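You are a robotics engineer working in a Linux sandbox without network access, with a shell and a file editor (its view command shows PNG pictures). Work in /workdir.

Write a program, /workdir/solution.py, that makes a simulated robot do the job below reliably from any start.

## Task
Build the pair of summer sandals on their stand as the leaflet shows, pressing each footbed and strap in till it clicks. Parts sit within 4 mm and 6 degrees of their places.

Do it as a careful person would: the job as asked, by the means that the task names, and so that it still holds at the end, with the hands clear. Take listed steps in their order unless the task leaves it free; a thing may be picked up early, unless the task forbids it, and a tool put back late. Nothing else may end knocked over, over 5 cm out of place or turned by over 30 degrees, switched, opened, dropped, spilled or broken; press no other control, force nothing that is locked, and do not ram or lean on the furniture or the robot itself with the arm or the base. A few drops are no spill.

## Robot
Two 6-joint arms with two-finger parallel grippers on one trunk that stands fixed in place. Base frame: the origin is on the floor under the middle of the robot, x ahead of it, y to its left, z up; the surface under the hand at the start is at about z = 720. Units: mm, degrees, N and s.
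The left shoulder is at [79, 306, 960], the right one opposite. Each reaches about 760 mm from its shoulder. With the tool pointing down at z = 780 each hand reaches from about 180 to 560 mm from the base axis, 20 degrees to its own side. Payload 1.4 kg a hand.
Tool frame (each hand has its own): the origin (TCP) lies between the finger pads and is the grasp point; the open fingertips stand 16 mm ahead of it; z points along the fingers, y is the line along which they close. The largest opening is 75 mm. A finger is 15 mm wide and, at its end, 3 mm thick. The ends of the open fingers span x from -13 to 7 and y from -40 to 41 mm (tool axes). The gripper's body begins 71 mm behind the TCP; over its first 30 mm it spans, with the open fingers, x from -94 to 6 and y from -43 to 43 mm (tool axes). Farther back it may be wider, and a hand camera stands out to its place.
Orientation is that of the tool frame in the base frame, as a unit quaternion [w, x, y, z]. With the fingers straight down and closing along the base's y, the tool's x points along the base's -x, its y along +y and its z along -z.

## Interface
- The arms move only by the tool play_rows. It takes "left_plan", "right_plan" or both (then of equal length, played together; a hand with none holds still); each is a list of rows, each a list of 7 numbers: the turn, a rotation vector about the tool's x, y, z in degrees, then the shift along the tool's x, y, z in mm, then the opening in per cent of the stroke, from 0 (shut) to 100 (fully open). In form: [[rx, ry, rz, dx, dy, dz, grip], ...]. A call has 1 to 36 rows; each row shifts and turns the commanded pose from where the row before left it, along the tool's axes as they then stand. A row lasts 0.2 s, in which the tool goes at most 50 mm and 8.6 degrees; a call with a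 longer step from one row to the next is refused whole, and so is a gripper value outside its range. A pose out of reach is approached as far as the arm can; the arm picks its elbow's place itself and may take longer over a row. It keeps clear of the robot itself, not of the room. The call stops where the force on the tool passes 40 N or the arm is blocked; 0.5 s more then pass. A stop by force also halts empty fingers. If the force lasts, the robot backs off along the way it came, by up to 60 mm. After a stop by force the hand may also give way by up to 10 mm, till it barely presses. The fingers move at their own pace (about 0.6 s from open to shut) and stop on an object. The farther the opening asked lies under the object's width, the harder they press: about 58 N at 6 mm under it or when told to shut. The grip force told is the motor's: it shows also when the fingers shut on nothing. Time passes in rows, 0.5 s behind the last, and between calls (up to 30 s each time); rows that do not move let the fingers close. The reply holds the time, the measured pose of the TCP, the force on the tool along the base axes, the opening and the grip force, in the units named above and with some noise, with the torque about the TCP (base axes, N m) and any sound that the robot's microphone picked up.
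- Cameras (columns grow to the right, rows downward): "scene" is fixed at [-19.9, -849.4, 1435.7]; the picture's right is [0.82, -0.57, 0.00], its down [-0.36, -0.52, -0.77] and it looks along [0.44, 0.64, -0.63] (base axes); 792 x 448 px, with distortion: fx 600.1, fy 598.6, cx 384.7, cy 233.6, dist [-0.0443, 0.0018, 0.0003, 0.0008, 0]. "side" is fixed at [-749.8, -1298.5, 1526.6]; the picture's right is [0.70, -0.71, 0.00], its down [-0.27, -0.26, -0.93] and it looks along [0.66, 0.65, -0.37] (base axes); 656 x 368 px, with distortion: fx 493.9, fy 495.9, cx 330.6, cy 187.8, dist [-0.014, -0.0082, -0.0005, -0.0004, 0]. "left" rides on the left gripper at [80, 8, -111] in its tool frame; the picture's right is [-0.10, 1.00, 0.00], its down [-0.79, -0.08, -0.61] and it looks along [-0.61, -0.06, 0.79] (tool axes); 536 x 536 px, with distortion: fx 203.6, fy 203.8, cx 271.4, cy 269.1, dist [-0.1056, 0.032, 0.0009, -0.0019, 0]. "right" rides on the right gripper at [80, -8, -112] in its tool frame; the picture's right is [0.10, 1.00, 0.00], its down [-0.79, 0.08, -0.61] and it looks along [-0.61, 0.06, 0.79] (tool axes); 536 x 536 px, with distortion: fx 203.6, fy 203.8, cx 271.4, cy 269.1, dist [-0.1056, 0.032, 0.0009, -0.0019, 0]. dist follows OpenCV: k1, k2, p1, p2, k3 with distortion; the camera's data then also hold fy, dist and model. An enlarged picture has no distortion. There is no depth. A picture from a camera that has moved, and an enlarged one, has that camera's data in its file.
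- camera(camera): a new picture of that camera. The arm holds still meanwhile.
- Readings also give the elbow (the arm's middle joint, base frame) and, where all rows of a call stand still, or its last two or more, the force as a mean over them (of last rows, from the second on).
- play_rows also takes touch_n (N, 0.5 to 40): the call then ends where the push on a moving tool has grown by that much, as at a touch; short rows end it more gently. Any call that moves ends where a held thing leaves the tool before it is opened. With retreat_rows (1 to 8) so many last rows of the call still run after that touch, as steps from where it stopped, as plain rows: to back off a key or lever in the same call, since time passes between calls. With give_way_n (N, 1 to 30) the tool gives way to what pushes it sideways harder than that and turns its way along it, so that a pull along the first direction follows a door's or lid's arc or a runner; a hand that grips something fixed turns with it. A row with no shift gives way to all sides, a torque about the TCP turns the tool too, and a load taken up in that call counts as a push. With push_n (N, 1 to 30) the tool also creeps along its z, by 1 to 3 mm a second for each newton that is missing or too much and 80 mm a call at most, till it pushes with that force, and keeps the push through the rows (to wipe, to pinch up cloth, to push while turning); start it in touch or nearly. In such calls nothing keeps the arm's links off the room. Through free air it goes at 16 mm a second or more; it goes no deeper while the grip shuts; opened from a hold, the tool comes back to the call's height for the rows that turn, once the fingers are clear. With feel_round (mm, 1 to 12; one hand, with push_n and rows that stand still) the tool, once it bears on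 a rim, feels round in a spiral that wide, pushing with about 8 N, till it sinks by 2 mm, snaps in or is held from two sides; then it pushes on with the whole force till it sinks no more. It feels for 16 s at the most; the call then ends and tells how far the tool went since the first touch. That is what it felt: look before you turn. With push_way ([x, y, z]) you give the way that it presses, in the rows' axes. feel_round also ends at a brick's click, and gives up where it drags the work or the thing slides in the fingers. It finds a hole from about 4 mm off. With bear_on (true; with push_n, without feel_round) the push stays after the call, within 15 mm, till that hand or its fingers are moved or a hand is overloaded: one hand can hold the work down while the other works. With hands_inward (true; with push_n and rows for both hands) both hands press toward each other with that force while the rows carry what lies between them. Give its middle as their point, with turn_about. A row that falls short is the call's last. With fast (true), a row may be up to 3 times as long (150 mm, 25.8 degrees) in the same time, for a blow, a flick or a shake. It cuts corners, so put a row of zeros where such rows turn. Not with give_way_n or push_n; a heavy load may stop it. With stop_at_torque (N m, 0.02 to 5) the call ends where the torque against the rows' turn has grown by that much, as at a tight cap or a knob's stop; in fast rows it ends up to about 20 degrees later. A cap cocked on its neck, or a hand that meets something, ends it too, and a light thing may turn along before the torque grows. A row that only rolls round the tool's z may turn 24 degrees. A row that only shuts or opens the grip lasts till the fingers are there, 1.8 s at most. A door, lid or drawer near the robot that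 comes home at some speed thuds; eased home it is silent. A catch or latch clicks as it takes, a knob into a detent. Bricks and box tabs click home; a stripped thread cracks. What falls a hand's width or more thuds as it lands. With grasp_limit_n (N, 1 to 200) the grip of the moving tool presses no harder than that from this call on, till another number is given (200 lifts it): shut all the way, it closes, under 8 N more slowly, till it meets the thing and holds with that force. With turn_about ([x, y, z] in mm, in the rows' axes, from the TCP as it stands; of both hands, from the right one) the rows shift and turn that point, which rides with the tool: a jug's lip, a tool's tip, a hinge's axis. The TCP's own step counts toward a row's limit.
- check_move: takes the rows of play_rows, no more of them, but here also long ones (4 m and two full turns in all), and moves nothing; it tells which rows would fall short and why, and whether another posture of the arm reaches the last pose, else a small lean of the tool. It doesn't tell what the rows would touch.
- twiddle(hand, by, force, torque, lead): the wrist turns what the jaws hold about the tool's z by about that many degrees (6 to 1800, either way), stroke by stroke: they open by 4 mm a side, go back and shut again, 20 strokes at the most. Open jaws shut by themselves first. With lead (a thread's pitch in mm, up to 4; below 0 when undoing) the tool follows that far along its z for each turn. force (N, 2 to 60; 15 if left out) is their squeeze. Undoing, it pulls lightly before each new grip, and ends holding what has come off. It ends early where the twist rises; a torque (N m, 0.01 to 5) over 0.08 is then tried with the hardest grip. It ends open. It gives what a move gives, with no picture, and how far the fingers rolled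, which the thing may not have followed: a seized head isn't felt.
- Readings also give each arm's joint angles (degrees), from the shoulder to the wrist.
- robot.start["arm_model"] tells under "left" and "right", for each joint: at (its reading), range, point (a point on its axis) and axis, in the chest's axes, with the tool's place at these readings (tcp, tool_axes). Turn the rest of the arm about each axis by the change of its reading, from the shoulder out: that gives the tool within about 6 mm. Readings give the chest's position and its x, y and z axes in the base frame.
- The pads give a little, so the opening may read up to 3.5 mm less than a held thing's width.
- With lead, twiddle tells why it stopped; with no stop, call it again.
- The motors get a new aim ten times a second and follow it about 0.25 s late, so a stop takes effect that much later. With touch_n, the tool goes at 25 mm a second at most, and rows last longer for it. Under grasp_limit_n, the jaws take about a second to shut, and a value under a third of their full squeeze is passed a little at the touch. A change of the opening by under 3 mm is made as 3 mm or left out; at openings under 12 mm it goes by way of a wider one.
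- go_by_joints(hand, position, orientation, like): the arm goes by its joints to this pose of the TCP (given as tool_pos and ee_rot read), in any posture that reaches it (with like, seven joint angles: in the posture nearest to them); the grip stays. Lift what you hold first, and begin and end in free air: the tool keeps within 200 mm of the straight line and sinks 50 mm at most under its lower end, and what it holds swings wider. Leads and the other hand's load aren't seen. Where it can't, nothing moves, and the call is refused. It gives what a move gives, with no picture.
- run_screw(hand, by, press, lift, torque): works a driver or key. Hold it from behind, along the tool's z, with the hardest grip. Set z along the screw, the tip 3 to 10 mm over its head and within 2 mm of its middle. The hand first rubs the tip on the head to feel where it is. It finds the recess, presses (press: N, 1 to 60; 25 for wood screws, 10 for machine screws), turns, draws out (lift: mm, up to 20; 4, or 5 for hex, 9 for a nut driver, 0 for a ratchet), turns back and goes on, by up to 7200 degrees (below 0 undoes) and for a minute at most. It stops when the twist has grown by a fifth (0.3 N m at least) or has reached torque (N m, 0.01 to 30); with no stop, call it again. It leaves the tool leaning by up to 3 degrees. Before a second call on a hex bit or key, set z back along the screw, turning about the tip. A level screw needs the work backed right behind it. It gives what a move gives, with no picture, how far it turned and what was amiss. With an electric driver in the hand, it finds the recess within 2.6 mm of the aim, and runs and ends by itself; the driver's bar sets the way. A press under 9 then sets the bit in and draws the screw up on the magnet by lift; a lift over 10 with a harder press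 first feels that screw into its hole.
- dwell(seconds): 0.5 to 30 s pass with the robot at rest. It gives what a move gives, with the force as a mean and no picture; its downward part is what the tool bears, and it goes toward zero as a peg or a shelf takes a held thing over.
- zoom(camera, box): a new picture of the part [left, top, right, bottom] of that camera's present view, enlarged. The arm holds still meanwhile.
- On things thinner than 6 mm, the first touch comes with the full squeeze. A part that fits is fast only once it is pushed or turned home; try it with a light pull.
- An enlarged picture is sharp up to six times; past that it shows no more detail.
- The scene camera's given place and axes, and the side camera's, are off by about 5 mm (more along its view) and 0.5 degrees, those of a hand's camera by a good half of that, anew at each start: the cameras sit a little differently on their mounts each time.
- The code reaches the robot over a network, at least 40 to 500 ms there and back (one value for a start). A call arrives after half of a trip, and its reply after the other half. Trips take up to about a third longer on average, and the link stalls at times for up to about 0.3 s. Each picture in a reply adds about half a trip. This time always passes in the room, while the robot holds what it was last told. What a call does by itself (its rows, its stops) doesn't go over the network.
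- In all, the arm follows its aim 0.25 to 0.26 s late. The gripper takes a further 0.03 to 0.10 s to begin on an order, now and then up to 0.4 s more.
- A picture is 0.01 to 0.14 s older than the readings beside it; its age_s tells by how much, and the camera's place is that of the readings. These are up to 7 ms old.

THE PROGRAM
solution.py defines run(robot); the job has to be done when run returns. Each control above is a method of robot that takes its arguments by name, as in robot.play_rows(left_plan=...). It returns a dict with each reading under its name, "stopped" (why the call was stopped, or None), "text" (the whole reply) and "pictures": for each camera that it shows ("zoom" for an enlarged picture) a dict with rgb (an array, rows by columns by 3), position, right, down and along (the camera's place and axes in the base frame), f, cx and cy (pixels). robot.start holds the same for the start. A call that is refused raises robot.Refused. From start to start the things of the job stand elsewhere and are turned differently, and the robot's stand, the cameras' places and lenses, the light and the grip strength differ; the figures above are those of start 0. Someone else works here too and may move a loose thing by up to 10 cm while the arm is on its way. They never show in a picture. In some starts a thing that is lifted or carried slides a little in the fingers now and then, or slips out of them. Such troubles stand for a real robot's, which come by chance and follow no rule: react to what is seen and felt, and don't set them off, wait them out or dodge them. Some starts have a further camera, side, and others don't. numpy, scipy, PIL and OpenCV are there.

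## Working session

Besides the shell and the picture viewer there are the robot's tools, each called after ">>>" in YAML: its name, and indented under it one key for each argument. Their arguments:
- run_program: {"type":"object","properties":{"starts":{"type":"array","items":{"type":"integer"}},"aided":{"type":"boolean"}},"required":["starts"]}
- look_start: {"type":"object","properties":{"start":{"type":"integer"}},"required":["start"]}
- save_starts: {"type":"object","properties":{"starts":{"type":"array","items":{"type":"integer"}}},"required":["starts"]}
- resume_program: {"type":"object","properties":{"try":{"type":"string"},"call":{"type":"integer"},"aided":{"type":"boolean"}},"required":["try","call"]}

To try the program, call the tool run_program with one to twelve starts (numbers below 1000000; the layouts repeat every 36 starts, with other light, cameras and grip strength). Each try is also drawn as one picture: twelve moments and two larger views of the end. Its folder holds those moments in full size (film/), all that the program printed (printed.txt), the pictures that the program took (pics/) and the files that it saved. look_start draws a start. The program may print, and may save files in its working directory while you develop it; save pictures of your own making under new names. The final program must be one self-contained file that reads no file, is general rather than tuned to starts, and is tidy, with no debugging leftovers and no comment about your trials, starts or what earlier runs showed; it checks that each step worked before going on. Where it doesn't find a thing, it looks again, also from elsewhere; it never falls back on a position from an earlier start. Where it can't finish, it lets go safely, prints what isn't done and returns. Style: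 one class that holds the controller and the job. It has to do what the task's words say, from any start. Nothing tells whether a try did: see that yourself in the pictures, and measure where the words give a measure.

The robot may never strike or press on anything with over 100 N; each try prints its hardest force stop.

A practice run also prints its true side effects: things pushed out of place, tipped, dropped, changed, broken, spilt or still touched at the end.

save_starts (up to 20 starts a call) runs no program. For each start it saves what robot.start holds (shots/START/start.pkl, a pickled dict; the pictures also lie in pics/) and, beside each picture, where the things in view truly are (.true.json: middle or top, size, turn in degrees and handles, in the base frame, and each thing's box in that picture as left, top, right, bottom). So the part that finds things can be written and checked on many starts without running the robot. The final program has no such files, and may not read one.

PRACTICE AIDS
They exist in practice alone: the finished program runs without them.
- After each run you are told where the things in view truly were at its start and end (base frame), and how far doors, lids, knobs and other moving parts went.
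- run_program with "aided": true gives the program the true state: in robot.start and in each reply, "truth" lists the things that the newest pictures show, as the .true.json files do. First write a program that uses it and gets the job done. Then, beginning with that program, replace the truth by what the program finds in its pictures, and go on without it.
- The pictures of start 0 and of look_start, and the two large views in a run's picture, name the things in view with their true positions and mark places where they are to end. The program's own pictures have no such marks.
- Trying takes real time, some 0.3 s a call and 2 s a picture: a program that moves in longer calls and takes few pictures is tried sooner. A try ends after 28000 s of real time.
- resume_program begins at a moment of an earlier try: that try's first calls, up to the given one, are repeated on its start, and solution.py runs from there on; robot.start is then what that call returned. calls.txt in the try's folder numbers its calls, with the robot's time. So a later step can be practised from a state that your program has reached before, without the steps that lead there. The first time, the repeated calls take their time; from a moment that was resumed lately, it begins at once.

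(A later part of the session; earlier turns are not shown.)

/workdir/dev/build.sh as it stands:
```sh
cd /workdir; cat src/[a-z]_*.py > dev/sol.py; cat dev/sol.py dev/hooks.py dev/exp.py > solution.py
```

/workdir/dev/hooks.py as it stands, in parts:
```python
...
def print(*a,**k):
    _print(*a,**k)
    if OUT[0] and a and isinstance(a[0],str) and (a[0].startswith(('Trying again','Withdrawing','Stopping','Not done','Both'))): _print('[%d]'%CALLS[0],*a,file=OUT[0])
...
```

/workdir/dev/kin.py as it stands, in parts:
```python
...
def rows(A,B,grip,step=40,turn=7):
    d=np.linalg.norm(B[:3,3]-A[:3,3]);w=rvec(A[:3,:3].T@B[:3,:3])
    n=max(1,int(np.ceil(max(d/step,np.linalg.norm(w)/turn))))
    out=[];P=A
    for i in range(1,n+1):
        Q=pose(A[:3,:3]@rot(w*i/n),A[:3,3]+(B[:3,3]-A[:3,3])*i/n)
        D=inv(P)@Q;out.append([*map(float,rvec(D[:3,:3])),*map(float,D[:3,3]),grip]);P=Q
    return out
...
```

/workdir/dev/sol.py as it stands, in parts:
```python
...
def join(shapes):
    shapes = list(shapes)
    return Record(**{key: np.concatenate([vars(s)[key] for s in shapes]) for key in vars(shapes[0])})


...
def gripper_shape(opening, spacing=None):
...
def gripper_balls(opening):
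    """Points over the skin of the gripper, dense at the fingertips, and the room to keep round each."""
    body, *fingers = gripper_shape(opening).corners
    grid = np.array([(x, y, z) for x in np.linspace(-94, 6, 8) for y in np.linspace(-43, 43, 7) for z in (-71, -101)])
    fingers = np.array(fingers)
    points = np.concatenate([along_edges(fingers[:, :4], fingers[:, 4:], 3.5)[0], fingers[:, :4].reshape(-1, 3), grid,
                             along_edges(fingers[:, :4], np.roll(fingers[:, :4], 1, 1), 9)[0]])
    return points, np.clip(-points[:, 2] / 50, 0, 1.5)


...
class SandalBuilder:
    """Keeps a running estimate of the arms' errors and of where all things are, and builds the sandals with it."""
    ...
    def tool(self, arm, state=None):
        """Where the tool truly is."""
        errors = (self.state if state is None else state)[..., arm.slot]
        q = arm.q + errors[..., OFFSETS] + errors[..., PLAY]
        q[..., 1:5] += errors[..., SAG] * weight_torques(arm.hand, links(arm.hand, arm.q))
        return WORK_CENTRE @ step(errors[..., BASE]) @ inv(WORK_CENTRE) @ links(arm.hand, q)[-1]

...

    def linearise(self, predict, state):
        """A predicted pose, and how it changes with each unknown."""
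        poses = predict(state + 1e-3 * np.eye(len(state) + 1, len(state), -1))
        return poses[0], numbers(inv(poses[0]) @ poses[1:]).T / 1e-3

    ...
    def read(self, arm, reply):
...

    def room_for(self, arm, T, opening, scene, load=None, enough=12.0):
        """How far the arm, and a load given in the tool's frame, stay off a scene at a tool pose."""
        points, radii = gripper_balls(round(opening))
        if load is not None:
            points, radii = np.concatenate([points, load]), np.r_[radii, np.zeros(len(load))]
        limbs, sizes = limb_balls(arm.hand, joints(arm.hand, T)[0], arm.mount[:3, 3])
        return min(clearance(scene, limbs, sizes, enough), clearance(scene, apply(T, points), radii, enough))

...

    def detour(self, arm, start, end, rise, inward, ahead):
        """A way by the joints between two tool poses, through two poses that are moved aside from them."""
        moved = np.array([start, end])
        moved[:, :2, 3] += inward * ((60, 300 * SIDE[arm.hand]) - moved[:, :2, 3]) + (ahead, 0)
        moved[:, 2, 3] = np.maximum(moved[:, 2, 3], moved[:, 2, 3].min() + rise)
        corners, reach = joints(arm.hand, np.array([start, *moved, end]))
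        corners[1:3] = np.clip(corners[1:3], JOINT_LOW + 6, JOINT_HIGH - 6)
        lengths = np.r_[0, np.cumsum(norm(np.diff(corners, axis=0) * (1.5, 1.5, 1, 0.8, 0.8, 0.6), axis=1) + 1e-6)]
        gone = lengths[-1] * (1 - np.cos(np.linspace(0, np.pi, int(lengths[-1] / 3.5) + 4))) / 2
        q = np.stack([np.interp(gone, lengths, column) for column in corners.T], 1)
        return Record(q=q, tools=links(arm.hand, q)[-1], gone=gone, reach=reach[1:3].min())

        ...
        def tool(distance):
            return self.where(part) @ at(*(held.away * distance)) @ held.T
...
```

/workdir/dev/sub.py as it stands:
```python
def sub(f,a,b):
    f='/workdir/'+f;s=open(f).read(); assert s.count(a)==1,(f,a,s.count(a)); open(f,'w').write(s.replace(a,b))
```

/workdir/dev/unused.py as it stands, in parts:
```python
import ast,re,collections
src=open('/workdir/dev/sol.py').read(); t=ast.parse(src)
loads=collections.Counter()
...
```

```bash
cd /workdir; cat dev/hooks.py; cat dev/exp.py; df -h /workdir | tail -1; free -g; nproc
```

```text
# ---- dev hooks
import pickle,time,sys,os,gzip,traceback
np.set_printoptions(precision=1,suppress=True,linewidth=170)
DROP=[None];DROP_RATE=[0];LOG=[];CALLS=[0];TRUTH=[[]];PICS=[0];ROWS=[];TIME=[0]
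class Spy:
    def __init__(s,r): s.r=r;s.start=r.start;s.Refused=r.Refused
    def __getattr__(s,n):
        f=getattr(s.r,n)
        def g(**k):
            if DROP[0] is not None and n=='play_rows':
                key=[a for a in k if 'plan' in a][0];R=k[key]
                if DROP[0][0]<len(R):
                    i,wide=DROP[0];DROP[0]=None;print('   [%d] TEST DROP at row %d of %d'%(CALLS[0]+1,i,len(R)))
                    R=[list(x) for x in R[:i+3]]
                    for x in R[i:]: x[6]=wide
                    g(**{**k,key:R});r=g(**{key:[[0.]*7]});r['stopped']='the held thing left the tool (test)';return r
                DROP[0][0]-=len(R)
            r=f(**k);CALLS[0]+=1;TIME[0]=r.get('t',TIME[0])
            if r.get('pictures'):
                PICS[0]+=1
                if 'truth' in r: TRUTH[0]=r['truth']
            if n=='play_rows':
                h=[h for h in SIDE if h+'_plan' in k][0]
                ROWS.append(dict(call=CALLS[0],hand=h,rows=np.array(k[h+'_plan']),opt={a:b for a,b in k.items() if 'plan' not in a},stopped=r['stopped'],heard=r.get('heard'),**{a[len(h)+1:]:b for a,b in r.items() if a.startswith(h)}))
            if 'out of reach' in r['text']: print('   [%d] SHORT'%CALLS[0],[l[l.find('(')+1:][:90] for l in r['text'].split('\n') if 'out of reach' in l])
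            if r.get('heard') or r['stopped']: print('   [%d]'%CALLS[0],'HEARD %s'%r['heard'] if r.get('heard') else '',(r['stopped'] or '')[:70],[r.get(h+'_ft_force') for h in SIDE if h+'_plan' in k])
            return r
        return g
_picture=picture
def picture(d):
    p=_picture(d);p.data=d;p.call=CALLS[0];p.n=PICS[0]
    if d['rgb'].shape[:2]==MAP_SIZE: cv2.imwrite('ov%d.jpg'%CALLS[0],d['rgb'][...,::-1],[1,95]);p.n=-CALLS[0]
    return p
_fit=fit;CUR=['',{}]
def fit(pic,shape,guess,cov,around,rng):
    r=_fit(pic,shape,guess,cov,around,rng)
    print('   [%d] fit %s q=%.2f n=%d d='%(pic.call,CUR[0],r.quality,r.count),numbers(inv(guess)@r.Z))
    e=visible_edges(pic,shape,r.Z,around)
    LOG.append(dict(call=pic.call,n=pic.n,name=CUR[0],guess=guess,cov=cov,Z=r.Z,q=r.quality,count=r.count,uv=pixels(pic,apply(r.Z,e.points)).astype(np.float32),signed=e.signed,
       cam={k:pic.data[k] for k in('f','cx','cy')},truth=TRUTH[0],**CUR[1]))
    return r
def wrap(name,before=None,after=None):
    f=getattr(SandalBuilder,name)
    def g(s,*a,**k):
        if before: before(s,*a)
        r=f(s,*a,**k)
        if after: after(s,r,*a)
        return r
    setattr(SandalBuilder,name,g)
def snapshot(s,arm,t):
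    return dict(C=s.camera(arm),hand=arm.hand,index=[i for i,x in enumerate(s.things) if x is t],poses=[s.where(x) if s.known(x) else None for x in s.things],arms=[(a.q.copy(),a.opening,s.tool(a),a.mount) for a in s.arms],held=t is not None and hasattr(t.holder,'hand'))
def _l(s,arm,t,*a): CUR[0]=arm.hand[0]+':'+t.name;CUR[1]=snapshot(s,arm,t)
def _f(s,arm): CUR[0]=arm.hand[0]+':fingers';CUR[1]=snapshot(s,arm,None)
def _r(s,view,t,*a): CUR[0]='ov:'+t.name;CUR[1]=snapshot(s,view.arm,t);CUR[1]['C']=view.camera
def truth_name(t):
    w=t['name'].split();return w[-1] if w[-1] in('stand','board') else w[0]+' '+w[-1]
def truth_miss(s,th):
    c=[t for t in TRUTH[0] if truth_name(t)==th.name]
    if not c or not s.known(th): return ''
    P=th.shape.corners.reshape(-1,3);m=apply(s.where(th),(P.min(0)+P.max(0))/2)
    t=min(c,key=lambda t:norm(t['centre']-m));return 'off truth %s'%(m-t['centre'])
def _la(s,r,arm,t,*a):
    if r and t.kind!='board': print('        ',truth_miss(s,t))
wrap('look',_l,_la);wrap('look_at_fingers',_f);wrap('recognise',_r,lambda s,r,v,t,*a:r and print('  FOUND',t.name,s.where(t)[:3,3],truth_miss(s,t)))
def say(*a): print('[%d t=%d]'%(CALLS[0],TIME[0]),*a)
wrap('overview',lambda s,arm,spot:say('OVERVIEW',arm.hand,spot))
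wrap('confirm',lambda s,t:say('CONFIRM',t.name),lambda s,r,t:print('   sure',t.sure))
wrap('locate',lambda s,t:say('LOCATE',t.name))
wrap('back_off',lambda s:say('BACK OFF'))
wrap('take',lambda s,arm,p,h:say('TAKE',arm.hand,p.name,'at',s.where(p)[:3,3],'w',round(h.width,1),'toolz',np.round((s.where(p)@h.T)[:3,2]*10),'cost',round(h.cost,1),'q',s.solve(arm,s.where(p)@h.T)[0].round()))
wrap('put',lambda s,arm,g:say('PUT',arm.hand,arm.load.name,g.seat.side if g.seat else 'REST %s'%g.T[:3,3],'opening',arm.opening,'toolz',np.round((g.T@s.hold_in(arm).T)[:3,2]*10),'cost',round(g.cost,1),'q',s.solve(arm,g.T@s.hold_in(arm).T)[0].round()))
wrap('straighten',lambda s,arm,p,h,o:say('STRAIGHTEN',arm.hand,p.name,np.array(s.misses(p,o))),lambda s,r,arm,p,h,o:print('   now',np.array(s.misses(p,o))))
wrap('recheck',None,lambda s,r,e,p:p.seat and print('   plat',np.array(s.misses(p,p.seat))))
wrap('press',lambda s,p,*a:say('PRESS',p.name,np.array(a[0])),lambda s,r,*a:print('   clicked',r))
wrap('is_in',None,lambda s,r,p,seat,*a:(lambda T:norm(T[:3,3])<30 and (p.seat is None or not r) and print('   is_in',r,numbers(T@turned(z=180*(T[0,0]<0)))))(inv(s.where(seat.parent)@seat.T)@s.where(p)))
DRNG=np.random.default_rng()
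def _route(s,r,arm,T):
    DROP[0]=None
    if r is not None and arm.load is not None and DRNG.random()<DROP_RATE[0]*(1 if arm.load.strap else 0.7):
        DROP[0]=[int(DRNG.integers(len(r))),min(100,(arm.opening+9)/0.75)]
wrap('route',None,_route)
SC=[0]
wrap('settle',lambda *a:SC.__setitem__(0,CALLS[0]),lambda s,r,arm,T,*a:CALLS[0]>SC[0] and print('   settle %.1f%s after %d'%(norm(numbers(inv(s.tool(arm))@T)),'B%d'%arm.force[2] if arm.force[2]>BEARING else '',CALLS[0]-SC[0])))
def _cp(s,*a):
    os.makedirs('cp',exist_ok=True);say('CHECKPOINT')
    with gzip.open('cp/%d.pkl'%CALLS[0],'wb',1) as f: pickle.dump({k:v for k,v in vars(s).items() if k not in('robot','troubles','survey')},f)
wrap('choose',_cp);wrap('advance',lambda s,*a:(setattr(s,'task',a),_cp(s)))
_print=print
OUT=[None]
def print(*a,**k):
    _print(*a,**k)
    if OUT[0] and a and isinstance(a[0],str) and (a[0].startswith(('Trying again','Withdrawing','Stopping','Not done','Both'))): _print('[%d]'%CALLS[0],*a,file=OUT[0])
def run(robot):
    t0=time.process_time();OUT[0]=sys.stdout;sys.stdout=open('log.txt','w',buffering=1)
    if RESUME:
        s=SandalBuilder.__new__(SandalBuilder);vars(s).update(pickle.load(gzip.open(RESUME)));s.robot=Spy(robot);s.troubles=(RuntimeError,robot.Refused);s.survey=lambda:True;CALLS[0]=int(RESUME.split('/')[-1][:-4])
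    else: s=SandalBuilder(Spy(robot))
    try: experiment(s,robot)
    except Exception: traceback.print_exc(file=sys.stdout);_print(traceback.format_exc()[-400:],file=OUT[0])
    import resource;print('calls',CALLS[0],'cpu',round(time.process_time()-t0),'MB',resource.getrusage(0).ru_maxrss//1000)
    for a in s.arms: print(a.hand,s.state[a.slot])
    pickle.dump(LOG,open('fits.pkl','wb'));pickle.dump(ROWS,open('rows.pkl','wb'));sys.stdout=OUT[0]
RESUME='/workdir/runs/026_start34/cp/789.pkl'
def tell(s,r,arm,*a): _print('DRAPED',r,s.where(arm.load)[2,3].round(),[np.round(t['centre']).tolist() for t in TRUTH[0] if 'shorts' in t['name']],file=OUT[0])
wrap('is_draped',None,tell)
def experiment(s,robot):
    s.advance(*s.task);s.robot.zoom(camera='scene',box=[520,60,740,260]);s.advance(*s.task)
/dev/vda        252G   18G   64G  22% /
               total        used        free      shared  buff/cache   available
Mem:               3           0           3           0           0           3
Swap:              0           0           0
2
```

```bash
cd /workdir; cat > /tmp/t2.py <<'EOF'
import sys; sys.path.insert(0,'/workdir/dev')
from sub import sub
B,C,D,E,F,G=('src/'+n+'.py' for n in ('b_shapes','c_vision','d_control','e_seeing','f_plan','g_job'))
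sub(B,'''    body, *fingers = gripper_shape(opening).corners
''','''    fingers = gripper_shape(opening).corners[1:]
''')
sub(B,'''    fingers = np.array(fingers)
''','')
sub(D,'''    def linearise(self, predict, state):''','''    @staticmethod
    def linearise(predict, state):''')
sub(D,'''    def room_for(self, arm, T,''','''    @staticmethod
    def room_for(arm, T,''')
sub(D,'''    def detour(self, arm, start''','''    @staticmethod
    def detour(arm, start''')
EOF
python3 /tmp/t2.py; printf 'RESUME=None\nDROP_RATE[0]=0.15\ndef experiment(s,robot): s.build()\n' > dev/exp.py; sh dev/build.sh; python3 dev/unused.py
cat > /tmp/cmp.py <<'EOF'
import sys,importlib.util,numpy as np,pickle
def load(p,n):
    s=importlib.util.spec_from_file_location(n,p);m=importlib.util.module_from_spec(s);s.loader.exec_module(m);return m
import glob
open('/tmp/old.py','w').write(''.join(open(f).read() for f in sorted(glob.glob('/workdir/src_bak7/[a-z]_*.py'))))
A=load('/tmp/old.py','A');B=load('/workdir/dev/sol.py','B')
class R: 
    start=pickle.load(open('/workdir/shots/0/start.pkl','rb'));Refused=KeyError
a,b=A.SandalBuilder(R),B.SandalBuilder(R)
for x,y in zip(a.things,b.things):
    assert x.name==y.name and x.slot==y.slot and x.material==y.material and (x.wobble==y.wobble).all()
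    assert np.allclose(x.shape.corners,y.shape.corners)
    for h,g in zip(list(x.holds)+x.spare_holds,list(y.holds)+y.spare_holds):
        assert np.allclose(h.T,g.T) and h.cost==g.cost and h.opening==g.opening
    assert len(x.holds)==len(y.holds)
assert np.allclose(A.gripper_balls(30)[0],B.gripper_balls(30)[0])
assert np.allclose(a.tool(a.arms[0],a.state+.1),b.tool(b.arms[0],b.state+.1))
print([[(s.name,s.side) for s in t] for t in b.steps]);print('same')
EOF
python3 /tmp/cmp.py
```

```text
[[('left platform', 'left'), ('right platform', 'right')], [('left footbed', 'left'), ('right footbed', 'right')], [('red strap', 'left'), ('red strap', 'right')], [('white strap', 'left'), ('white strap', 'right')], [('blue strap', 'left'), ('blue strap', 'right')]]
same
```

>>> run_program:
  starts: [472079,30238,1,4,6,8,10,17,20,28]
  aided: true

```text
start 472079: the program ran to its end; ended at 1799 s after 955 calls; force stops 0; side effects: none; picture: runs/038_start472079/film.png
truly, at the start (base frame, mm): sandal stand middle [521.0, -94.0, 740.0], turned -87.0 degrees; left cork platform middle [541.0, 118.0, 741.0], turned -87.0 degrees; right cork platform middle [561.0, -303.0, 741.0], turned -87.0 degrees; left footbed middle [567.0, -429.0, 735.0], turned -87.0 degrees; red toe strap middle [627.0, -587.0, 730.0], turned -109.0 degrees; white middle strap middle [333.0, 0.0, 736.0], turned -77.0 degrees; blue instep strap middle [393.0, -356.0, 773.0], turned -87.0 degrees; right footbed middle [534.0, 244.0, 735.0], turned -87.0 degrees; red toe strap middle [541.0, 325.0, 755.0], turned 3.0 degrees; white middle strap middle [545.0, -583.0, 730.0], turned 152.0 degrees; blue instep strap middle [369.0, 154.0, 773.0], turned -87.0 degrees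; floral shorts middle [459.0, 469.0, 754.0], its own corners (two of the hem, then the upper outer ends) [[449.0, 423.0, 721.0], [578.0, 432.0, 721.0], [578.0, 536.0, 725.0], [429.0, 562.0, 722.0]], the middle of its top edge [535.0, 489.0, 721.0], 18% lying open
truly, at the end (base frame, mm): sandal stand middle [521.0, -94.0, 740.0], turned -87.0 degrees; left cork platform middle [518.0, -32.0, 755.0], turned -88.0 degrees; right cork platform middle [525.0, -157.0, 755.0], turned -86.0 degrees; left footbed middle [518.0, -32.0, 769.0], turned -88.0 degrees; red toe strap middle [605.0, -148.0, 775.0], turned 93.0 degrees; white middle strap middle [563.0, -156.0, 783.0], turned 94.0 degrees; blue instep strap middle [518.0, -163.0, 793.0], turned -86.0 degrees; right footbed middle [525.0, -156.0, 769.0], turned -86.0 degrees; red toe strap middle [599.0, -32.0, 775.0], turned -87.0 degrees; white middle strap middle [557.0, -28.0, 783.0], turned 92.0 degrees; blue instep strap middle [510.0, -26.0, 793.0], turned -87.0 degrees; floral shorts middle [459.0, 469.0, 754.0], its own corners (two of the hem, then the upper outer ends) [[449.0, 423.0, 721.0], [578.0, 432.0, 721.0], [578.0, 536.0, 725.0], [429.0, 562.0, 722.0]], the middle of its top edge [535.0, 489.0, 721.0], 18% lying open
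[213] Trying again: the right platform slipped out of the fingers
[236] Trying again: the right platform isn't where it was
[385] Trying again: the left footbed slipped out of the fingers
[426] Trying again: the left footbed slipped out of the fingers
[955] Both sandals are built.

start 30238: the program ran to its end; ended at 1756 s after 889 calls; force stops 0; side effects: none; picture: runs/038_start30238/film.png
truly, at the start (base frame, mm): sandal stand middle [360.0, -100.0, 740.0], turned -90.0 degrees; left cork platform middle [390.0, 110.0, 741.0], turned -90.0 degrees; right cork platform middle [390.0, -310.0, 741.0], turned -90.0 degrees; left footbed middle [390.0, -437.0, 735.0], turned -90.0 degrees; red toe strap middle [339.0, -599.0, 730.0], turned -60.0 degrees; white middle strap middle [255.0, 350.0, 738.0], turned -180.0 degrees; blue instep strap middle [220.0, -355.0, 773.0], turned -90.0 degrees; right footbed middle [386.0, 241.0, 735.0], turned 89.0 degrees; red toe strap middle [400.0, 318.0, 755.0], turned 0.0 degrees; white middle strap middle [475.0, -586.0, 730.0], turned 15.0 degrees; blue instep strap middle [220.0, 155.0, 773.0], turned -90.0 degrees; floral shorts middle [309.0, 468.0, 753.0], its own corners (two of the hem, then the upper outer ends) [[299.0, 423.0, 721.0], [428.0, 432.0, 721.0], [427.0, 536.0, 726.0], [279.0, 562.0, 722.0]], the middle of its top edge [385.0, 489.0, 721.0], 18% lying open; teal felt board middle [355.0, -100.0, 728.0], turned -90.0 degrees
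truly, at the end (base frame, mm): sandal stand middle [360.0, -100.0, 740.0], turned -90.0 degrees; left cork platform middle [359.0, -38.0, 755.0], turned -91.0 degrees; right cork platform middle [360.0, -162.0, 755.0], turned -90.0 degrees; left footbed middle [359.0, -39.0, 769.0], turned -90.0 degrees; red toe strap middle [441.0, -159.0, 775.0], turned 90.0 degrees; white middle strap middle [399.0, -164.0, 783.0], turned 89.0 degrees; blue instep strap middle [353.0, -168.0, 793.0], turned -90.0 degrees; right footbed middle [360.0, -162.0, 769.0], turned -90.0 degrees; red toe strap middle [440.0, -43.0, 775.0], turned -90.0 degrees; white middle strap middle [398.0, -37.0, 783.0], turned 89.0 degrees; blue instep strap middle [352.0, -33.0, 793.0], turned -91.0 degrees; floral shorts middle [330.0, 452.0, 750.0], its own corners (two of the hem, then the upper outer ends) [[351.0, 350.0, 724.0], [435.0, 438.0, 721.0], [421.0, 541.0, 725.0], [233.0, 518.0, 723.0]], the middle of its top edge [370.0, 479.0, 721.0], 20% lying open
[624] Trying again: the white strap slipped out of the fingers
[711] Trying again: the white strap can't be put down as it is held
[889] Both sandals are built.

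start 1: the program ran to its end; ended at 1568 s after 857 calls; force stops 0; side effects: none; picture: runs/038_start1/film.png
truly, at the start (base frame, mm): sandal stand middle [466.0, -57.0, 740.0], turned -89.0 degrees; left cork platform middle [492.0, 154.0, 741.0], turned -89.0 degrees; right cork platform middle [500.0, -267.0, 741.0], turned -89.0 degrees; left footbed middle [603.0, -527.0, 733.0], turned -4.0 degrees; red toe strap middle [436.0, -528.0, 735.0], turned 104.0 degrees; white middle strap middle [307.0, 320.0, 738.0], turned -131.0 degrees; blue instep strap middle [331.0, -315.0, 773.0], turned -89.0 degrees; right footbed middle [490.0, 280.0, 735.0], turned -89.0 degrees; red toe strap middle [538.0, 365.0, 739.0], turned 15.0 degrees; white middle strap middle [306.0, -484.0, 735.0], turned -73.0 degrees; blue instep strap middle [322.0, 195.0, 773.0], turned -89.0 degrees; floral shorts middle [409.0, 519.0, 754.0], its own corners (two of the hem, then the upper outer ends) [[399.0, 473.0, 721.0], [528.0, 482.0, 721.0], [528.0, 586.0, 725.0], [379.0, 612.0, 722.0]], the middle of its top edge [485.0, 539.0, 721.0], 18% lying open; teal felt board middle [461.0, -57.0, 728.0], turned -89.0 degrees
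truly, at the end (base frame, mm): sandal stand middle [466.0, -57.0, 740.0], turned -89.0 degrees; left cork platform middle [464.0, 5.0, 755.0], turned -89.0 degrees; right cork platform middle [467.0, -119.0, 755.0], turned -89.0 degrees; left footbed middle [464.0, 4.0, 769.0], turned -89.0 degrees; red toe strap middle [545.0, 2.0, 775.0], turned 92.0 degrees; white middle strap middle [505.0, -120.0, 783.0], turned 91.0 degrees; blue instep strap middle [459.0, -125.0, 793.0], turned 92.0 degrees; right footbed middle [467.0, -118.0, 769.0], turned -89.0 degrees; red toe strap middle [547.0, -114.0, 775.0], turned 91.0 degrees; white middle strap middle [503.0, 7.0, 783.0], turned 91.0 degrees; blue instep strap middle [457.0, 10.0, 793.0], turned -89.0 degrees; floral shorts middle [409.0, 519.0, 754.0], its own corners (two of the hem, then the upper outer ends) [[399.0, 473.0, 721.0], [528.0, 482.0, 721.0], [528.0, 586.0, 725.0], [379.0, 612.0, 722.0]], the middle of its top edge [485.0, 539.0, 721.0], 18% lying open
[244] Trying again: the fingers missed the left footbed
[443] Trying again: the red strap slipped out of the fingers
[857] Both sandals are built.

start 4: the program ran to its end; ended at 1145 s after 748 calls; force stops 0; side effects: none; picture: runs/038_start4/film.png
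truly, at the start (base frame, mm): sandal stand middle [406.0, -12.0, 740.0], turned -90.0 degrees; left cork platform middle [436.0, 199.0, 741.0], turned -90.0 degrees; right cork platform middle [436.0, -222.0, 741.0], turned -90.0 degrees; left footbed middle [463.0, -416.0, 735.0], turned -5.0 degrees; red toe strap middle [337.0, -431.0, 739.0], turned -16.0 degrees; white middle strap middle [242.0, 376.0, 735.0], turned -178.0 degrees; blue instep strap middle [266.0, -267.0, 773.0], turned -90.0 degrees; right footbed middle [435.0, 325.0, 735.0], turned -90.0 degrees; red toe strap middle [376.0, 414.0, 739.0], turned -167.0 degrees; white middle strap middle [256.0, -476.0, 736.0], turned -121.0 degrees; blue instep strap middle [266.0, 243.0, 773.0], turned -90.0 degrees; teal felt board middle [401.0, -12.0, 728.0], turned -90.0 degrees; leaflet middle [702.0, 50.0, 853.0], turned -93.0 degrees
truly, at the end (base frame, mm): sandal stand middle [405.0, -10.0, 740.0], turned -90.0 degrees; left cork platform middle [404.0, 53.0, 755.0], turned -90.0 degrees; right cork platform middle [405.0, -74.0, 755.0], turned -90.0 degrees; left footbed middle [404.0, 53.0, 769.0], turned -90.0 degrees; red toe strap middle [484.0, 50.0, 775.0], turned 90.0 degrees; white middle strap middle [443.0, -76.0, 785.0], turned 90.0 degrees; blue instep strap middle [266.0, -267.0, 773.0], turned -90.0 degrees; right footbed middle [405.0, -73.0, 769.0], turned -90.0 degrees; red toe strap middle [485.0, -70.0, 775.0], turned 90.0 degrees; white middle strap middle [256.0, -476.0, 736.0], turned -121.0 degrees; blue instep strap middle [266.0, 243.0, 773.0], turned -90.0 degrees; teal felt board middle [401.0, -12.0, 728.0], turned -90.0 degrees; leaflet middle [702.0,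 50.0, 853.0], turned -93.0 degrees
[725] Trying again: the left arm fell short
[726] Trying again: the left arm fell short
[727] Trying again: the left arm fell short
[728] Trying again: the left arm fell short
[729] Trying again: the left arm fell short
[730] Trying again: the left arm fell short
[731] Trying again: the left arm fell short
[732] Trying again: the left arm fell short
[733] Trying again: the left arm fell short
[734] Trying again: the left arm fell short
[735] Trying again: the left arm fell short
[736] Trying again: the left arm fell short
[737] Trying again: the left arm fell short
[738] Trying again: the left arm fell short
[739] Trying again: the left arm fell short
[740] Trying again: the left arm fell short
[741] Trying again: the left arm fell short
[742] Trying again: the left arm fell short
[743] Trying again: the left arm fell short
[744] Trying again: the left arm fell short
[744] Stopping: too many tries have failed
[745] Withdrawing: the left arm fell short
[746] Withdrawing: the left arm fell short
[747] Withdrawing: the left arm fell short
[748] Withdrawing: the left arm fell short
[748] Not done: white strap (left sandal), white strap (right sandal), blue strap (left sandal), blue strap (right sandal), the last check

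start 6: the program ran to its end; ended at 1954 s after 969 calls; force stops 0; side effects: none; picture: runs/038_start6/film.png
truly, at the start (base frame, mm): sandal stand middle [467.0, -36.0, 740.0], turned -90.0 degrees; left cork platform middle [497.0, 174.0, 741.0], turned -90.0 degrees; right cork platform middle [498.0, -247.0, 741.0], turned -90.0 degrees; left footbed middle [574.0, -367.0, 735.0], turned 86.0 degrees; red toe strap middle [563.0, -499.0, 733.0], turned 15.0 degrees; white middle strap middle [349.0, 367.0, 739.0], turned -1.0 degrees; blue instep strap middle [328.0, -292.0, 773.0], turned -90.0 degrees; right footbed middle [496.0, 301.0, 735.0], turned -90.0 degrees; red toe strap middle [506.0, 382.0, 755.0], turned 0.0 degrees; white middle strap middle [461.0, -505.0, 734.0], turned 177.0 degrees; blue instep strap middle [326.0, 218.0, 773.0], turned -90.0 degrees; floral shorts middle [409.0, 519.0, 754.0], its own corners (two of the hem, then the upper outer ends) [[399.0, 473.0, 721.0], [528.0, 482.0, 721.0], [528.0, 586.0, 725.0], [379.0, 612.0, 722.0]], the middle of its top edge [485.0, 539.0, 721.0], 18% lying open
truly, at the end (base frame, mm): sandal stand middle [467.0, -36.0, 740.0], turned -90.0 degrees; left cork platform middle [467.0, 26.0, 755.0], turned -90.0 degrees; right cork platform middle [468.0, -98.0, 755.0], turned -89.0 degrees; left footbed middle [467.0, 26.0, 769.0], turned -90.0 degrees; red toe strap middle [548.0, 23.0, 775.0], turned 91.0 degrees; white middle strap middle [506.0, -100.0, 783.0], turned 91.0 degrees; blue instep strap middle [460.0, -104.0, 793.0], turned -89.0 degrees; right footbed middle [468.0, -98.0, 769.0], turned -89.0 degrees; red toe strap middle [548.0,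 -94.0, 775.0], turned -89.0 degrees; white middle strap middle [506.0, 28.0, 783.0], turned 90.0 degrees; blue instep strap middle [460.0, 32.0, 793.0], turned -89.0 degrees; floral shorts middle [409.0, 519.0, 754.0], its own corners (two of the hem, then the upper outer ends) [[399.0, 473.0, 721.0], [528.0, 482.0, 721.0], [528.0, 586.0, 725.0], [379.0, 612.0, 722.0]], the middle of its top edge [485.0, 539.0, 721.0], 18% lying open
[190] Trying again: the left platform slipped out of the fingers
[969] Both sandals are built.

start 8: the program ran to its end; ended at 1623 s after 956 calls; force stops 0; side effects: none; picture: runs/038_start8/film.png
truly, at the start (base frame, mm): sandal stand middle [548.0, -51.0, 740.0], turned -91.0 degrees; left cork platform middle [581.0, 159.0, 741.0], turned -91.0 degrees; right cork platform middle [574.0, -262.0, 741.0], turned -91.0 degrees; left footbed middle [576.0, -415.0, 735.0], turned 88.0 degrees; red toe strap middle [626.0, -528.0, 733.0], turned -25.0 degrees; white middle strap middle [378.0, 364.0, 733.0], turned -121.0 degrees; blue instep strap middle [403.0, -303.0, 773.0], turned -91.0 degrees; right footbed middle [551.0, 271.0, 735.0], turned -90.0 degrees; red toe strap middle [545.0, 359.0, 739.0], turned -9.0 degrees; white middle strap middle [409.0, -514.0, 736.0], turned 108.0 degrees; blue instep strap middle [412.0, 207.0, 773.0], turned -91.0 degrees; floral shorts middle [509.0, 519.0, 754.0], its own corners (two of the hem, then the upper outer ends) [[499.0, 473.0, 721.0], [628.0, 482.0, 721.0], [628.0, 586.0, 725.0], [479.0, 612.0, 722.0]], the middle of its top edge [585.0, 539.0, 721.0], 18% lying open; teal felt board middle [543.0, -50.0, 728.0], turned -91.0 degrees
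truly, at the end (base frame, mm): sandal stand middle [548.0, -50.0, 740.0], turned -91.0 degrees; left cork platform middle [550.0, 12.0, 755.0], turned -92.0 degrees; right cork platform middle [546.0, -113.0, 755.0], turned -90.0 degrees; left footbed middle [550.0, 12.0, 769.0], turned -92.0 degrees; red toe strap middle [627.0, -109.0, 775.0], turned 90.0 degrees; white middle strap middle [585.0, -115.0, 783.0], turned 90.0 degrees; blue instep strap middle [539.0, -118.0, 793.0], turned -91.0 degrees; right footbed middle [546.0, -112.0, 769.0], turned -91.0 degrees; red toe strap middle [631.0, 6.0, 775.0], turned 89.0 degrees; white middle strap middle [589.0, 13.0, 783.0], turned 88.0 degrees; blue instep strap middle [543.0, 18.0, 793.0], turned -92.0 degrees; floral shorts middle [509.0, 519.0, 754.0], its own corners (two of the hem, then the upper outer ends) [[499.0, 473.0, 721.0], [628.0, 482.0, 721.0], [628.0, 586.0, 725.0], [479.0, 612.0, 722.0]], the middle of its top edge [585.0, 539.0, 721.0], 18% lying open
[467] Trying again: the right arm was held up on its way
[727] Trying again: the white strap slipped out of the fingers
[956] Both sandals are built.

start 10: the program ran to its end; ended at 1589 s after 873 calls; force stops 0; side effects: none; picture: runs/038_start10/film.png
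truly, at the start (base frame, mm): sandal stand middle [495.0, -15.0, 740.0], turned -90.0 degrees; left cork platform middle [525.0, 195.0, 741.0], turned -90.0 degrees; right cork platform middle [524.0, -226.0, 741.0], turned -90.0 degrees; left footbed middle [524.0, -352.0, 735.0], turned -90.0 degrees; red toe strap middle [621.0, -447.0, 736.0], turned -117.0 degrees; white middle strap middle [421.0, 412.0, 739.0], turned -7.0 degrees; blue instep strap middle [354.0, -270.0, 773.0], turned -90.0 degrees; right footbed middle [592.0, 328.0, 735.0], turned 87.0 degrees; red toe strap middle [535.0, 403.0, 755.0], turned 0.0 degrees; white middle strap middle [355.0, -439.0, 739.0], turned 167.0 degrees; blue instep strap middle [355.0, 240.0, 773.0], turned -90.0 degrees; floral shorts middle [459.0, 569.0, 754.0], its own corners (two of the hem, then the upper outer ends) [[449.0, 523.0, 721.0], [578.0, 532.0, 721.0], [578.0, 636.0, 725.0], [429.0, 662.0, 722.0]], the middle of its top edge [535.0, 589.0, 721.0], 18% lying open; teal felt board middle [490.0, -15.0, 728.0], turned -90.0 degrees
truly, at the end (base frame, mm): sandal stand middle [495.0, -15.0, 740.0], turned -90.0 degrees; left cork platform middle [494.0, 48.0, 755.0], turned -89.0 degrees; right cork platform middle [494.0, -76.0, 755.0], turned -90.0 degrees; left footbed middle [494.0, 48.0, 769.0], turned -90.0 degrees; red toe strap middle [575.0, -72.0, 775.0], turned 90.0 degrees; white middle strap middle [533.0, -78.0, 783.0], turned 90.0 degrees; blue instep strap middle [487.0, -82.0, 793.0], turned -90.0 degrees; right footbed middle [494.0, -76.0, 769.0], turned -90.0 degrees; red toe strap middle [574.0, 45.0, 775.0], turned -90.0 degrees; white middle strap middle [532.0,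 50.0, 783.0], turned 90.0 degrees; blue instep strap middle [486.0, 54.0, 793.0], turned -89.0 degrees; floral shorts middle [459.0, 569.0, 754.0], its own corners (two of the hem, then the upper outer ends) [[449.0, 523.0, 721.0], [578.0, 532.0, 721.0], [578.0, 636.0, 725.0], [429.0, 662.0, 722.0]], the middle of its top edge [535.0, 589.0, 721.0], 18% lying open
[873] Both sandals are built.

start 17: the program ran to its end; ended at 1607 s after 942 calls; force stops 0; side effects: none; picture: runs/038_start17/film.png
truly, at the start (base frame, mm): sandal stand middle [387.0, -98.0, 740.0], turned -91.0 degrees; left cork platform middle [419.0, 112.0, 741.0], turned -91.0 degrees; right cork platform middle [414.0, -309.0, 741.0], turned -91.0 degrees; left footbed middle [413.0, -435.0, 735.0], turned -91.0 degrees; red toe strap middle [281.0, -571.0, 730.0], turned -166.0 degrees; white middle strap middle [251.0, 286.0, 763.0], turned -91.0 degrees; blue instep strap middle [244.0, -351.0, 773.0], turned -91.0 degrees; right footbed middle [488.0, 233.0, 735.0], turned 87.0 degrees; red toe strap middle [431.0, 319.0, 755.0], turned -1.0 degrees; white middle strap middle [432.0, -534.0, 741.0], turned -20.0 degrees; blue instep strap middle [250.0, 159.0, 773.0], turned -91.0 degrees; floral shorts middle [309.0, 469.0, 754.0], its own corners (two of the hem, then the upper outer ends) [[299.0, 423.0, 721.0], [428.0, 432.0, 721.0], [428.0, 536.0, 725.0], [279.0, 562.0, 722.0]], the middle of its top edge [385.0, 489.0, 721.0], 18% lying open; teal felt board middle [382.0, -98.0, 728.0], turned -91.0 degrees; leaflet middle [665.0, -100.0, 853.0], turned -90.0 degrees
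truly, at the end (base frame, mm): sandal stand middle [387.0, -98.0, 740.0], turned -91.0 degrees; left cork platform middle [389.0, -35.0, 755.0], turned -91.0 degrees; right cork platform middle [387.0, -161.0, 755.0], turned -91.0 degrees; left footbed middle [389.0, -35.0, 769.0], turned -91.0 degrees; red toe strap middle [469.0, -40.0, 775.0], turned 89.0 degrees; white middle strap middle [425.0, -164.0, 783.0], turned -91.0 degrees; blue instep strap middle [381.0, -29.0, 793.0], turned 90.0 degrees; right footbed middle [387.0, -161.0, 769.0], turned -91.0 degrees; red toe strap middle [467.0, -159.0, 775.0], turned -91.0 degrees; white middle strap middle [427.0, -34.0, 783.0], turned 89.0 degrees; blue instep strap middle [379.0, -166.0, 793.0], turned -91.0 degrees; floral shorts middle [309.0, 469.0, 754.0], its own corners (two of the hem, then the upper outer ends) [[299.0, 423.0, 721.0], [428.0, 432.0, 721.0], [428.0, 536.0, 725.0], [279.0, 562.0, 722.0]], the middle of its top edge [385.0, 489.0, 721.0], 18% lying open
[213] Trying again: the right platform slipped out of the fingers
[270] Trying again: the right platform slipped out of the fingers
[376] Trying again: there is no room for the fingers at the right footbed
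[682] Trying again: the white strap slipped out of the fingers
[942] Both sandals are built.

start 20: the program ran to its end; ended at 1646 s after 919 calls; force stops 0; side effects: none; picture: runs/038_start20/film.png
truly, at the start (base frame, mm): sandal stand middle [380.0, -121.0, 740.0], turned -91.0 degrees; left cork platform middle [412.0, 89.0, 741.0], turned -91.0 degrees; right cork platform middle [408.0, -332.0, 741.0], turned -91.0 degrees; left footbed middle [479.0, -467.0, 735.0], turned -97.0 degrees; red toe strap middle [244.0, -588.0, 730.0], turned -179.0 degrees; white middle strap middle [249.0, 315.0, 735.0], turned -158.0 degrees; blue instep strap middle [237.0, -374.0, 773.0], turned -91.0 degrees; right footbed middle [414.0, 216.0, 735.0], turned -91.0 degrees; red toe strap middle [410.0, 327.0, 736.0], turned 86.0 degrees; white middle strap middle [347.0, -597.0, 730.0], turned -176.0 degrees; blue instep strap middle [243.0, 136.0, 773.0], turned -91.0 degrees; floral shorts middle [309.0, 469.0, 753.0], its own corners (two of the hem, then the upper outer ends) [[299.0, 423.0, 721.0], [428.0, 432.0, 721.0], [427.0, 536.0, 725.0], [279.0, 562.0, 722.0]], the middle of its top edge [385.0, 489.0, 721.0], 18% lying open; teal felt board middle [375.0, -121.0, 728.0], turned -91.0 degrees
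truly, at the end (base frame, mm): sandal stand middle [380.0, -121.0, 740.0], turned -91.0 degrees; left cork platform middle [382.0, -59.0, 755.0], turned -91.0 degrees; right cork platform middle [380.0, -184.0, 755.0], turned -91.0 degrees; left footbed middle [382.0, -59.0, 769.0], turned -91.0 degrees; red toe strap middle [461.0, -181.0, 775.0], turned 89.0 degrees; white middle strap middle [418.0, -186.0, 783.0], turned 89.0 degrees; blue instep strap middle [372.0, -189.0, 793.0], turned 89.0 degrees; right footbed middle [380.0, -183.0, 769.0], turned -91.0 degrees; red toe strap middle [462.0, -64.0, 775.0], turned 89.0 degrees; white middle strap middle [420.0, -58.0, 783.0], turned 90.0 degrees; blue instep strap middle [374.0, -53.0, 793.0], turned -90.0 degrees; floral shorts middle [309.0, 469.0, 753.0], its own corners (two of the hem, then the upper outer ends) [[299.0, 423.0, 721.0], [428.0, 432.0, 721.0], [428.0, 536.0, 725.0], [279.0, 562.0, 722.0]], the middle of its top edge [385.0, 489.0, 721.0], 18% lying open
[142] Trying again: the left platform slipped out of the fingers
[209] Trying again: the right platform isn't where it was
[395] Trying again: the red strap slipped out of the fingers
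[566] Trying again: the white strap slipped out of the fingers
[597] Trying again: the white strap slipped out of the fingers
[919] Both sandals are built.

start 28: the program ran to its end; ended at 1729 s after 995 calls; force stops 0; side effects: none; picture: runs/038_start28/film.png
truly, at the start (base frame, mm): sandal stand middle [410.0, -50.0, 740.0], turned -90.0 degrees; left cork platform middle [475.0, 154.0, 741.0], turned 91.0 degrees; right cork platform middle [440.0, -261.0, 741.0], turned -90.0 degrees; left footbed middle [440.0, -387.0, 735.0], turned -90.0 degrees; red toe strap middle [411.0, -509.0, 736.0], turned -31.0 degrees; white middle strap middle [504.0, 366.0, 739.0], turned -21.0 degrees; blue instep strap middle [270.0, -305.0, 773.0], turned -90.0 degrees; right footbed middle [440.0, 287.0, 735.0], turned -90.0 degrees; red toe strap middle [350.0, 389.0, 739.0], turned -159.0 degrees; white middle strap middle [306.0, -494.0, 738.0], turned 7.0 degrees; blue instep strap middle [270.0, 205.0, 773.0], turned -90.0 degrees; floral shorts middle [359.0, 519.0, 754.0], its own corners (two of the hem, then the upper outer ends) [[349.0, 473.0, 721.0], [478.0, 482.0, 721.0], [478.0, 586.0, 725.0], [329.0, 612.0, 722.0]], the middle of its top edge [435.0, 539.0, 721.0], 18% lying open; teal felt board middle [405.0, -50.0, 728.0], turned -90.0 degrees
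truly, at the end (base frame, mm): sandal stand middle [410.0, -50.0, 740.0], turned -90.0 degrees; left cork platform middle [411.0, 13.0, 755.0], turned -90.0 degrees; right cork platform middle [411.0, -112.0, 755.0], turned -90.0 degrees; left footbed middle [411.0, 13.0, 769.0], turned -90.0 degrees; red toe strap middle [491.0, 9.0, 775.0], turned 90.0 degrees; white middle strap middle [450.0, -114.0, 783.0], turned 91.0 degrees; blue instep strap middle [404.0, -117.0, 793.0], turned 91.0 degrees; right footbed middle [411.0, -111.0, 769.0], turned -90.0 degrees; red toe strap middle [492.0, -108.0, 775.0], turned 91.0 degrees; white middle strap middle [449.0, 15.0, 783.0], turned 89.0 degrees; blue instep strap middle [403.0, 19.0, 793.0], turned -91.0 degrees; floral shorts middle [359.0, 517.0, 752.0], its own corners (two of the hem, then the upper outer ends) [[349.0, 473.0, 721.0], [479.0, 482.0, 721.0], [477.0, 586.0, 726.0], [329.0, 612.0, 722.0]], the middle of its top edge [435.0, 539.0, 721.0], 18% lying open
[736] Trying again: the blue strap didn't click
[995] Both sandals are built.
```

```bash
cd /workdir; python3 dev/lg.py 038s4 680 | cut -c1-230 | head -70
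```

```text
 r:rp.66/205 r:rp.67/205 plat [1.4 1. ] clicked True
[680 t=1007] TAKE left white strap at [244.5 353.8 732.2] w 2.6 toolz [-1. 1. -10.] cost 4.4 q [-19. 28. 134. 25. 100. -15.] l:ws.86/130 s1.5(1) l:ws.77/95!6
[690 t=1033] PUT left white strap right opening 3.8 toolz [10. 2. 0.] cost 1.5 q [64. 78. 74. -57. 169. -91.] l:ws.78/76 l:ST.00/0 r:ST.95/56 r:ws.89/92 l:rp.70/275 r:rp.71/148 l:ws.75/74 r:ws.90/92 s0.4(2) l:rp.72/228 r:rp.68/159
[724 t=1081] LOCATE right platform
[724 t=1081] CONFIRM right platform
[725] SHORT ['row 21: the arm would meet the other arm; short by 15.0 mm and 1.0 degrees)']
Trying again: the left arm fell short
[725 t=1090] BACK OFF
[725 t=1090] LOCATE right platform
[725 t=1090] CONFIRM right platform
[726] SHORT ['row 5: the arm would meet the other arm; short by 4.0 mm and 0.0 degrees)']
Trying again: the left arm fell short
[726 t=1093] BACK OFF
[726 t=1093] LOCATE right platform
[726 t=1093] CONFIRM right platform
[727] SHORT ['row 5: the arm would meet the other arm; short by 5.0 mm and 0.0 degrees)']
Trying again: the left arm fell short
[727 t=1096] BACK OFF
[727 t=1096] LOCATE right platform
[727 t=1096] CONFIRM right platform
[728] SHORT ['row 4: the arm would meet the other arm; short by 4.0 mm and 0.0 degrees)']
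Trying again: the left arm fell short
[728 t=1098] BACK OFF
[728 t=1098] LOCATE right platform
[728 t=1098] CONFIRM right platform
[729] SHORT ['row 4: the arm would meet the other arm; short by 3.0 mm and 0.0 degrees)']
Trying again: the left arm fell short
[729 t=1101] BACK OFF
[729 t=1101] LOCATE right platform
[729 t=1101] CONFIRM right platform
[730] SHORT ['row 4: the arm would meet the other arm; short by 3.0 mm and 0.0 degrees)']
Trying again: the left arm fell short
[730 t=1103] BACK OFF
[730 t=1103] LOCATE right platform
[730 t=1103] CONFIRM right platform
[731] SHORT ['row 4: the arm would meet the other arm; short by 4.0 mm and 0.0 degrees)']
Trying again: the left arm fell short
[731 t=1106] BACK OFF
[731 t=1106] LOCATE right platform
[731 t=1106] CONFIRM right platform
[732] SHORT ['row 4: the arm would meet the other arm; short by 3.0 mm and 0.0 degrees)']
Trying again: the left arm fell short
[732 t=1108] BACK OFF
[732 t=1108] LOCATE right platform
[732 t=1108] CONFIRM right platform
[733] SHORT ['row 4: the arm would meet the other arm; short by 3.0 mm and 0.0 degrees)']
Trying again: the left arm fell short
[733 t=1111] BACK OFF
[733 t=1111] LOCATE right platform
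[733 t=1111] CONFIRM right platform
[734] SHORT ['row 5: the arm would meet the other arm; short by 4.0 mm and 0.0 degrees)']
Trying again: the left arm fell short
[734 t=1114] BACK OFF
[734 t=1114] LOCATE right platform
[734 t=1114] CONFIRM right platform
[735] SHORT ['row 4: the arm would meet the other arm; short by 3.0 mm and 0.0 degrees)']
Trying again: the left arm fell short
[735 t=1116] BACK OFF
[735 t=1116] LOCATE right platform
[735 t=1116] CONFIRM right platform
[736] SHORT ['row 4: the arm would meet the other arm; short by 3.0 mm and 0.0 degrees)']
Trying again: the left arm fell short
[736 t=1118] BACK OFF
[736 t=1118] LOCATE right platform
[736 t=1118] CONFIRM right platform
[737] SHORT ['row 4: the arm would meet the other arm; short by 3.0 mm and 0.0 degrees)']
Trying again: the left arm fell short
[737 t=1121] BACK OFF
[737 t=1121] LOCATE right platform
[737 t=1121] CONFIRM right platform
```

```bash
cd /workdir; cat dev/rw.py; python3 - <<'EOF'
import pickle,numpy as np
np.set_printoptions(precision=1,suppress=True,linewidth=200)
R=pickle.load(open('/workdir/runs/038_start4/rows.pkl','rb'))
for r in R:
    if 712<=r['call']<=730: print(r['call'],r['hand'],len(r['rows']),r['rows'][:,:6].sum(0),r['rows'][-1,6],r['opt'],r['stopped'],r['tool_pos'],r['ft_force'],r['opening'],r['joint angles'])
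EOF
```

```text
"""rw.py RUN from to: row data"""
import sys,glob,pickle,numpy as np
np.set_printoptions(precision=1,suppress=True,linewidth=200)
d=sorted(glob.glob('/workdir/runs/%s*'%sys.argv[1].replace('s','_start')),key=len)[0]
for r in pickle.load(open(d+'/rows.pkl','rb')):
    if int(sys.argv[2])<=r['call']<=int(sys.argv[3]):
        print(r['call'],r['hand'][0],'n',len(r['rows']),'d',r['rows'][:,:6].sum(0),'pos',np.array(r['tool_pos']),'F',np.array(r['ft_force']),'q',np.array(r['joint angles'])[[0,1,3,4,5,6]],'o',r['opening'],r['opt'] or '',(r['stopped'] or '')[:25],r['heard'] or '')
715 left 1 [-0.  0. -0.  0.  0. -0.] 27.466666666666665 {} None [437.1, -81.8, 817.6] [0.5, -0.7, 0.4] 20.6 [64.0, 79.7, 0.0, 73.0, -60.5, 168.8, -93.7]
716 left 6 [ -0.    0.    0.    8.4  -1.1 -31.1] 27.466666666666665 {} None [405.5, -80.7, 815.5] [1.4, -2.1, -1.8] 20.6 [67.2, 77.5, 0.0, 78.8, -63.3, 171.9, -92.0]
717 left 4 [ 0.   0.  -0.   3.4 29.9  0.3] 27.466666666666665 {} None [405.9, -79.8, 842.7] [0.2, -0.7, -0.7] 20.6 [67.1, 72.4, 0.0, 82.4, -61.6, 171.8, -92.4]
718 left 1 [-0.  0.  0. -0. -0.  0.] 100.0 {} None [405.5, -79.6, 845.4] [0.9, 0.2, 0.2] 74.6 [67.1, 72.4, 0.0, 82.6, -63.5, 171.8, -94.4]
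725 left 36 [ 25.8  18.  -16.7 254.6 142.8 305.7] 100.0 {} None [499.3, -16.2, 912.1] [0.1, 0.3, -0.5] 74.6 [54.3, 57.7, 0.0, 87.3, -42.8, 162.2, -83.1]
726 left 36 [ 40.9  31.8 -38.6 393.5 146.1 222. ] 100.0 {} None [499.3, -16.2, 912.2] [-0.2, -1.1, 0.1] 74.6 [54.3, 57.7, 0.0, 87.3, -42.8, 162.2, -83.1]
727 left 36 [ 40.9  31.8 -38.6 393.5 146.  222. ] 100.0 {} None [499.3, -16.2, 912.3] [0.4, -0.5, -0.9] 74.6 [54.3, 57.7, 0.0, 87.3, -42.8, 162.2, -83.1]
728 left 36 [ 40.9  31.8 -38.6 393.5 145.9 222. ] 100.0 {} None [499.3, -16.2, 912.3] [-0.2, -0.3, -0.4] 74.6 [54.3, 57.7, 0.0, 87.3, -42.8, 162.2, -83.1]
729 left 36 [ 40.9  31.8 -38.6 393.5 145.9 222. ] 100.0 {} None [499.4, -16.1, 912.4] [0.3, -0.9, -0.2] 74.6 [54.3, 57.7, 0.0, 87.3, -42.8, 162.2, -83.1]
730 left 36 [ 40.9  31.8 -38.6 393.5 145.8 221.8] 100.0 {} None [499.7, -16.0, 912.5] [1.1, -1.2, 0.0] 74.6 [54.2, 57.7, 0.0, 87.3, -42.8, 162.1, -83.1]
```

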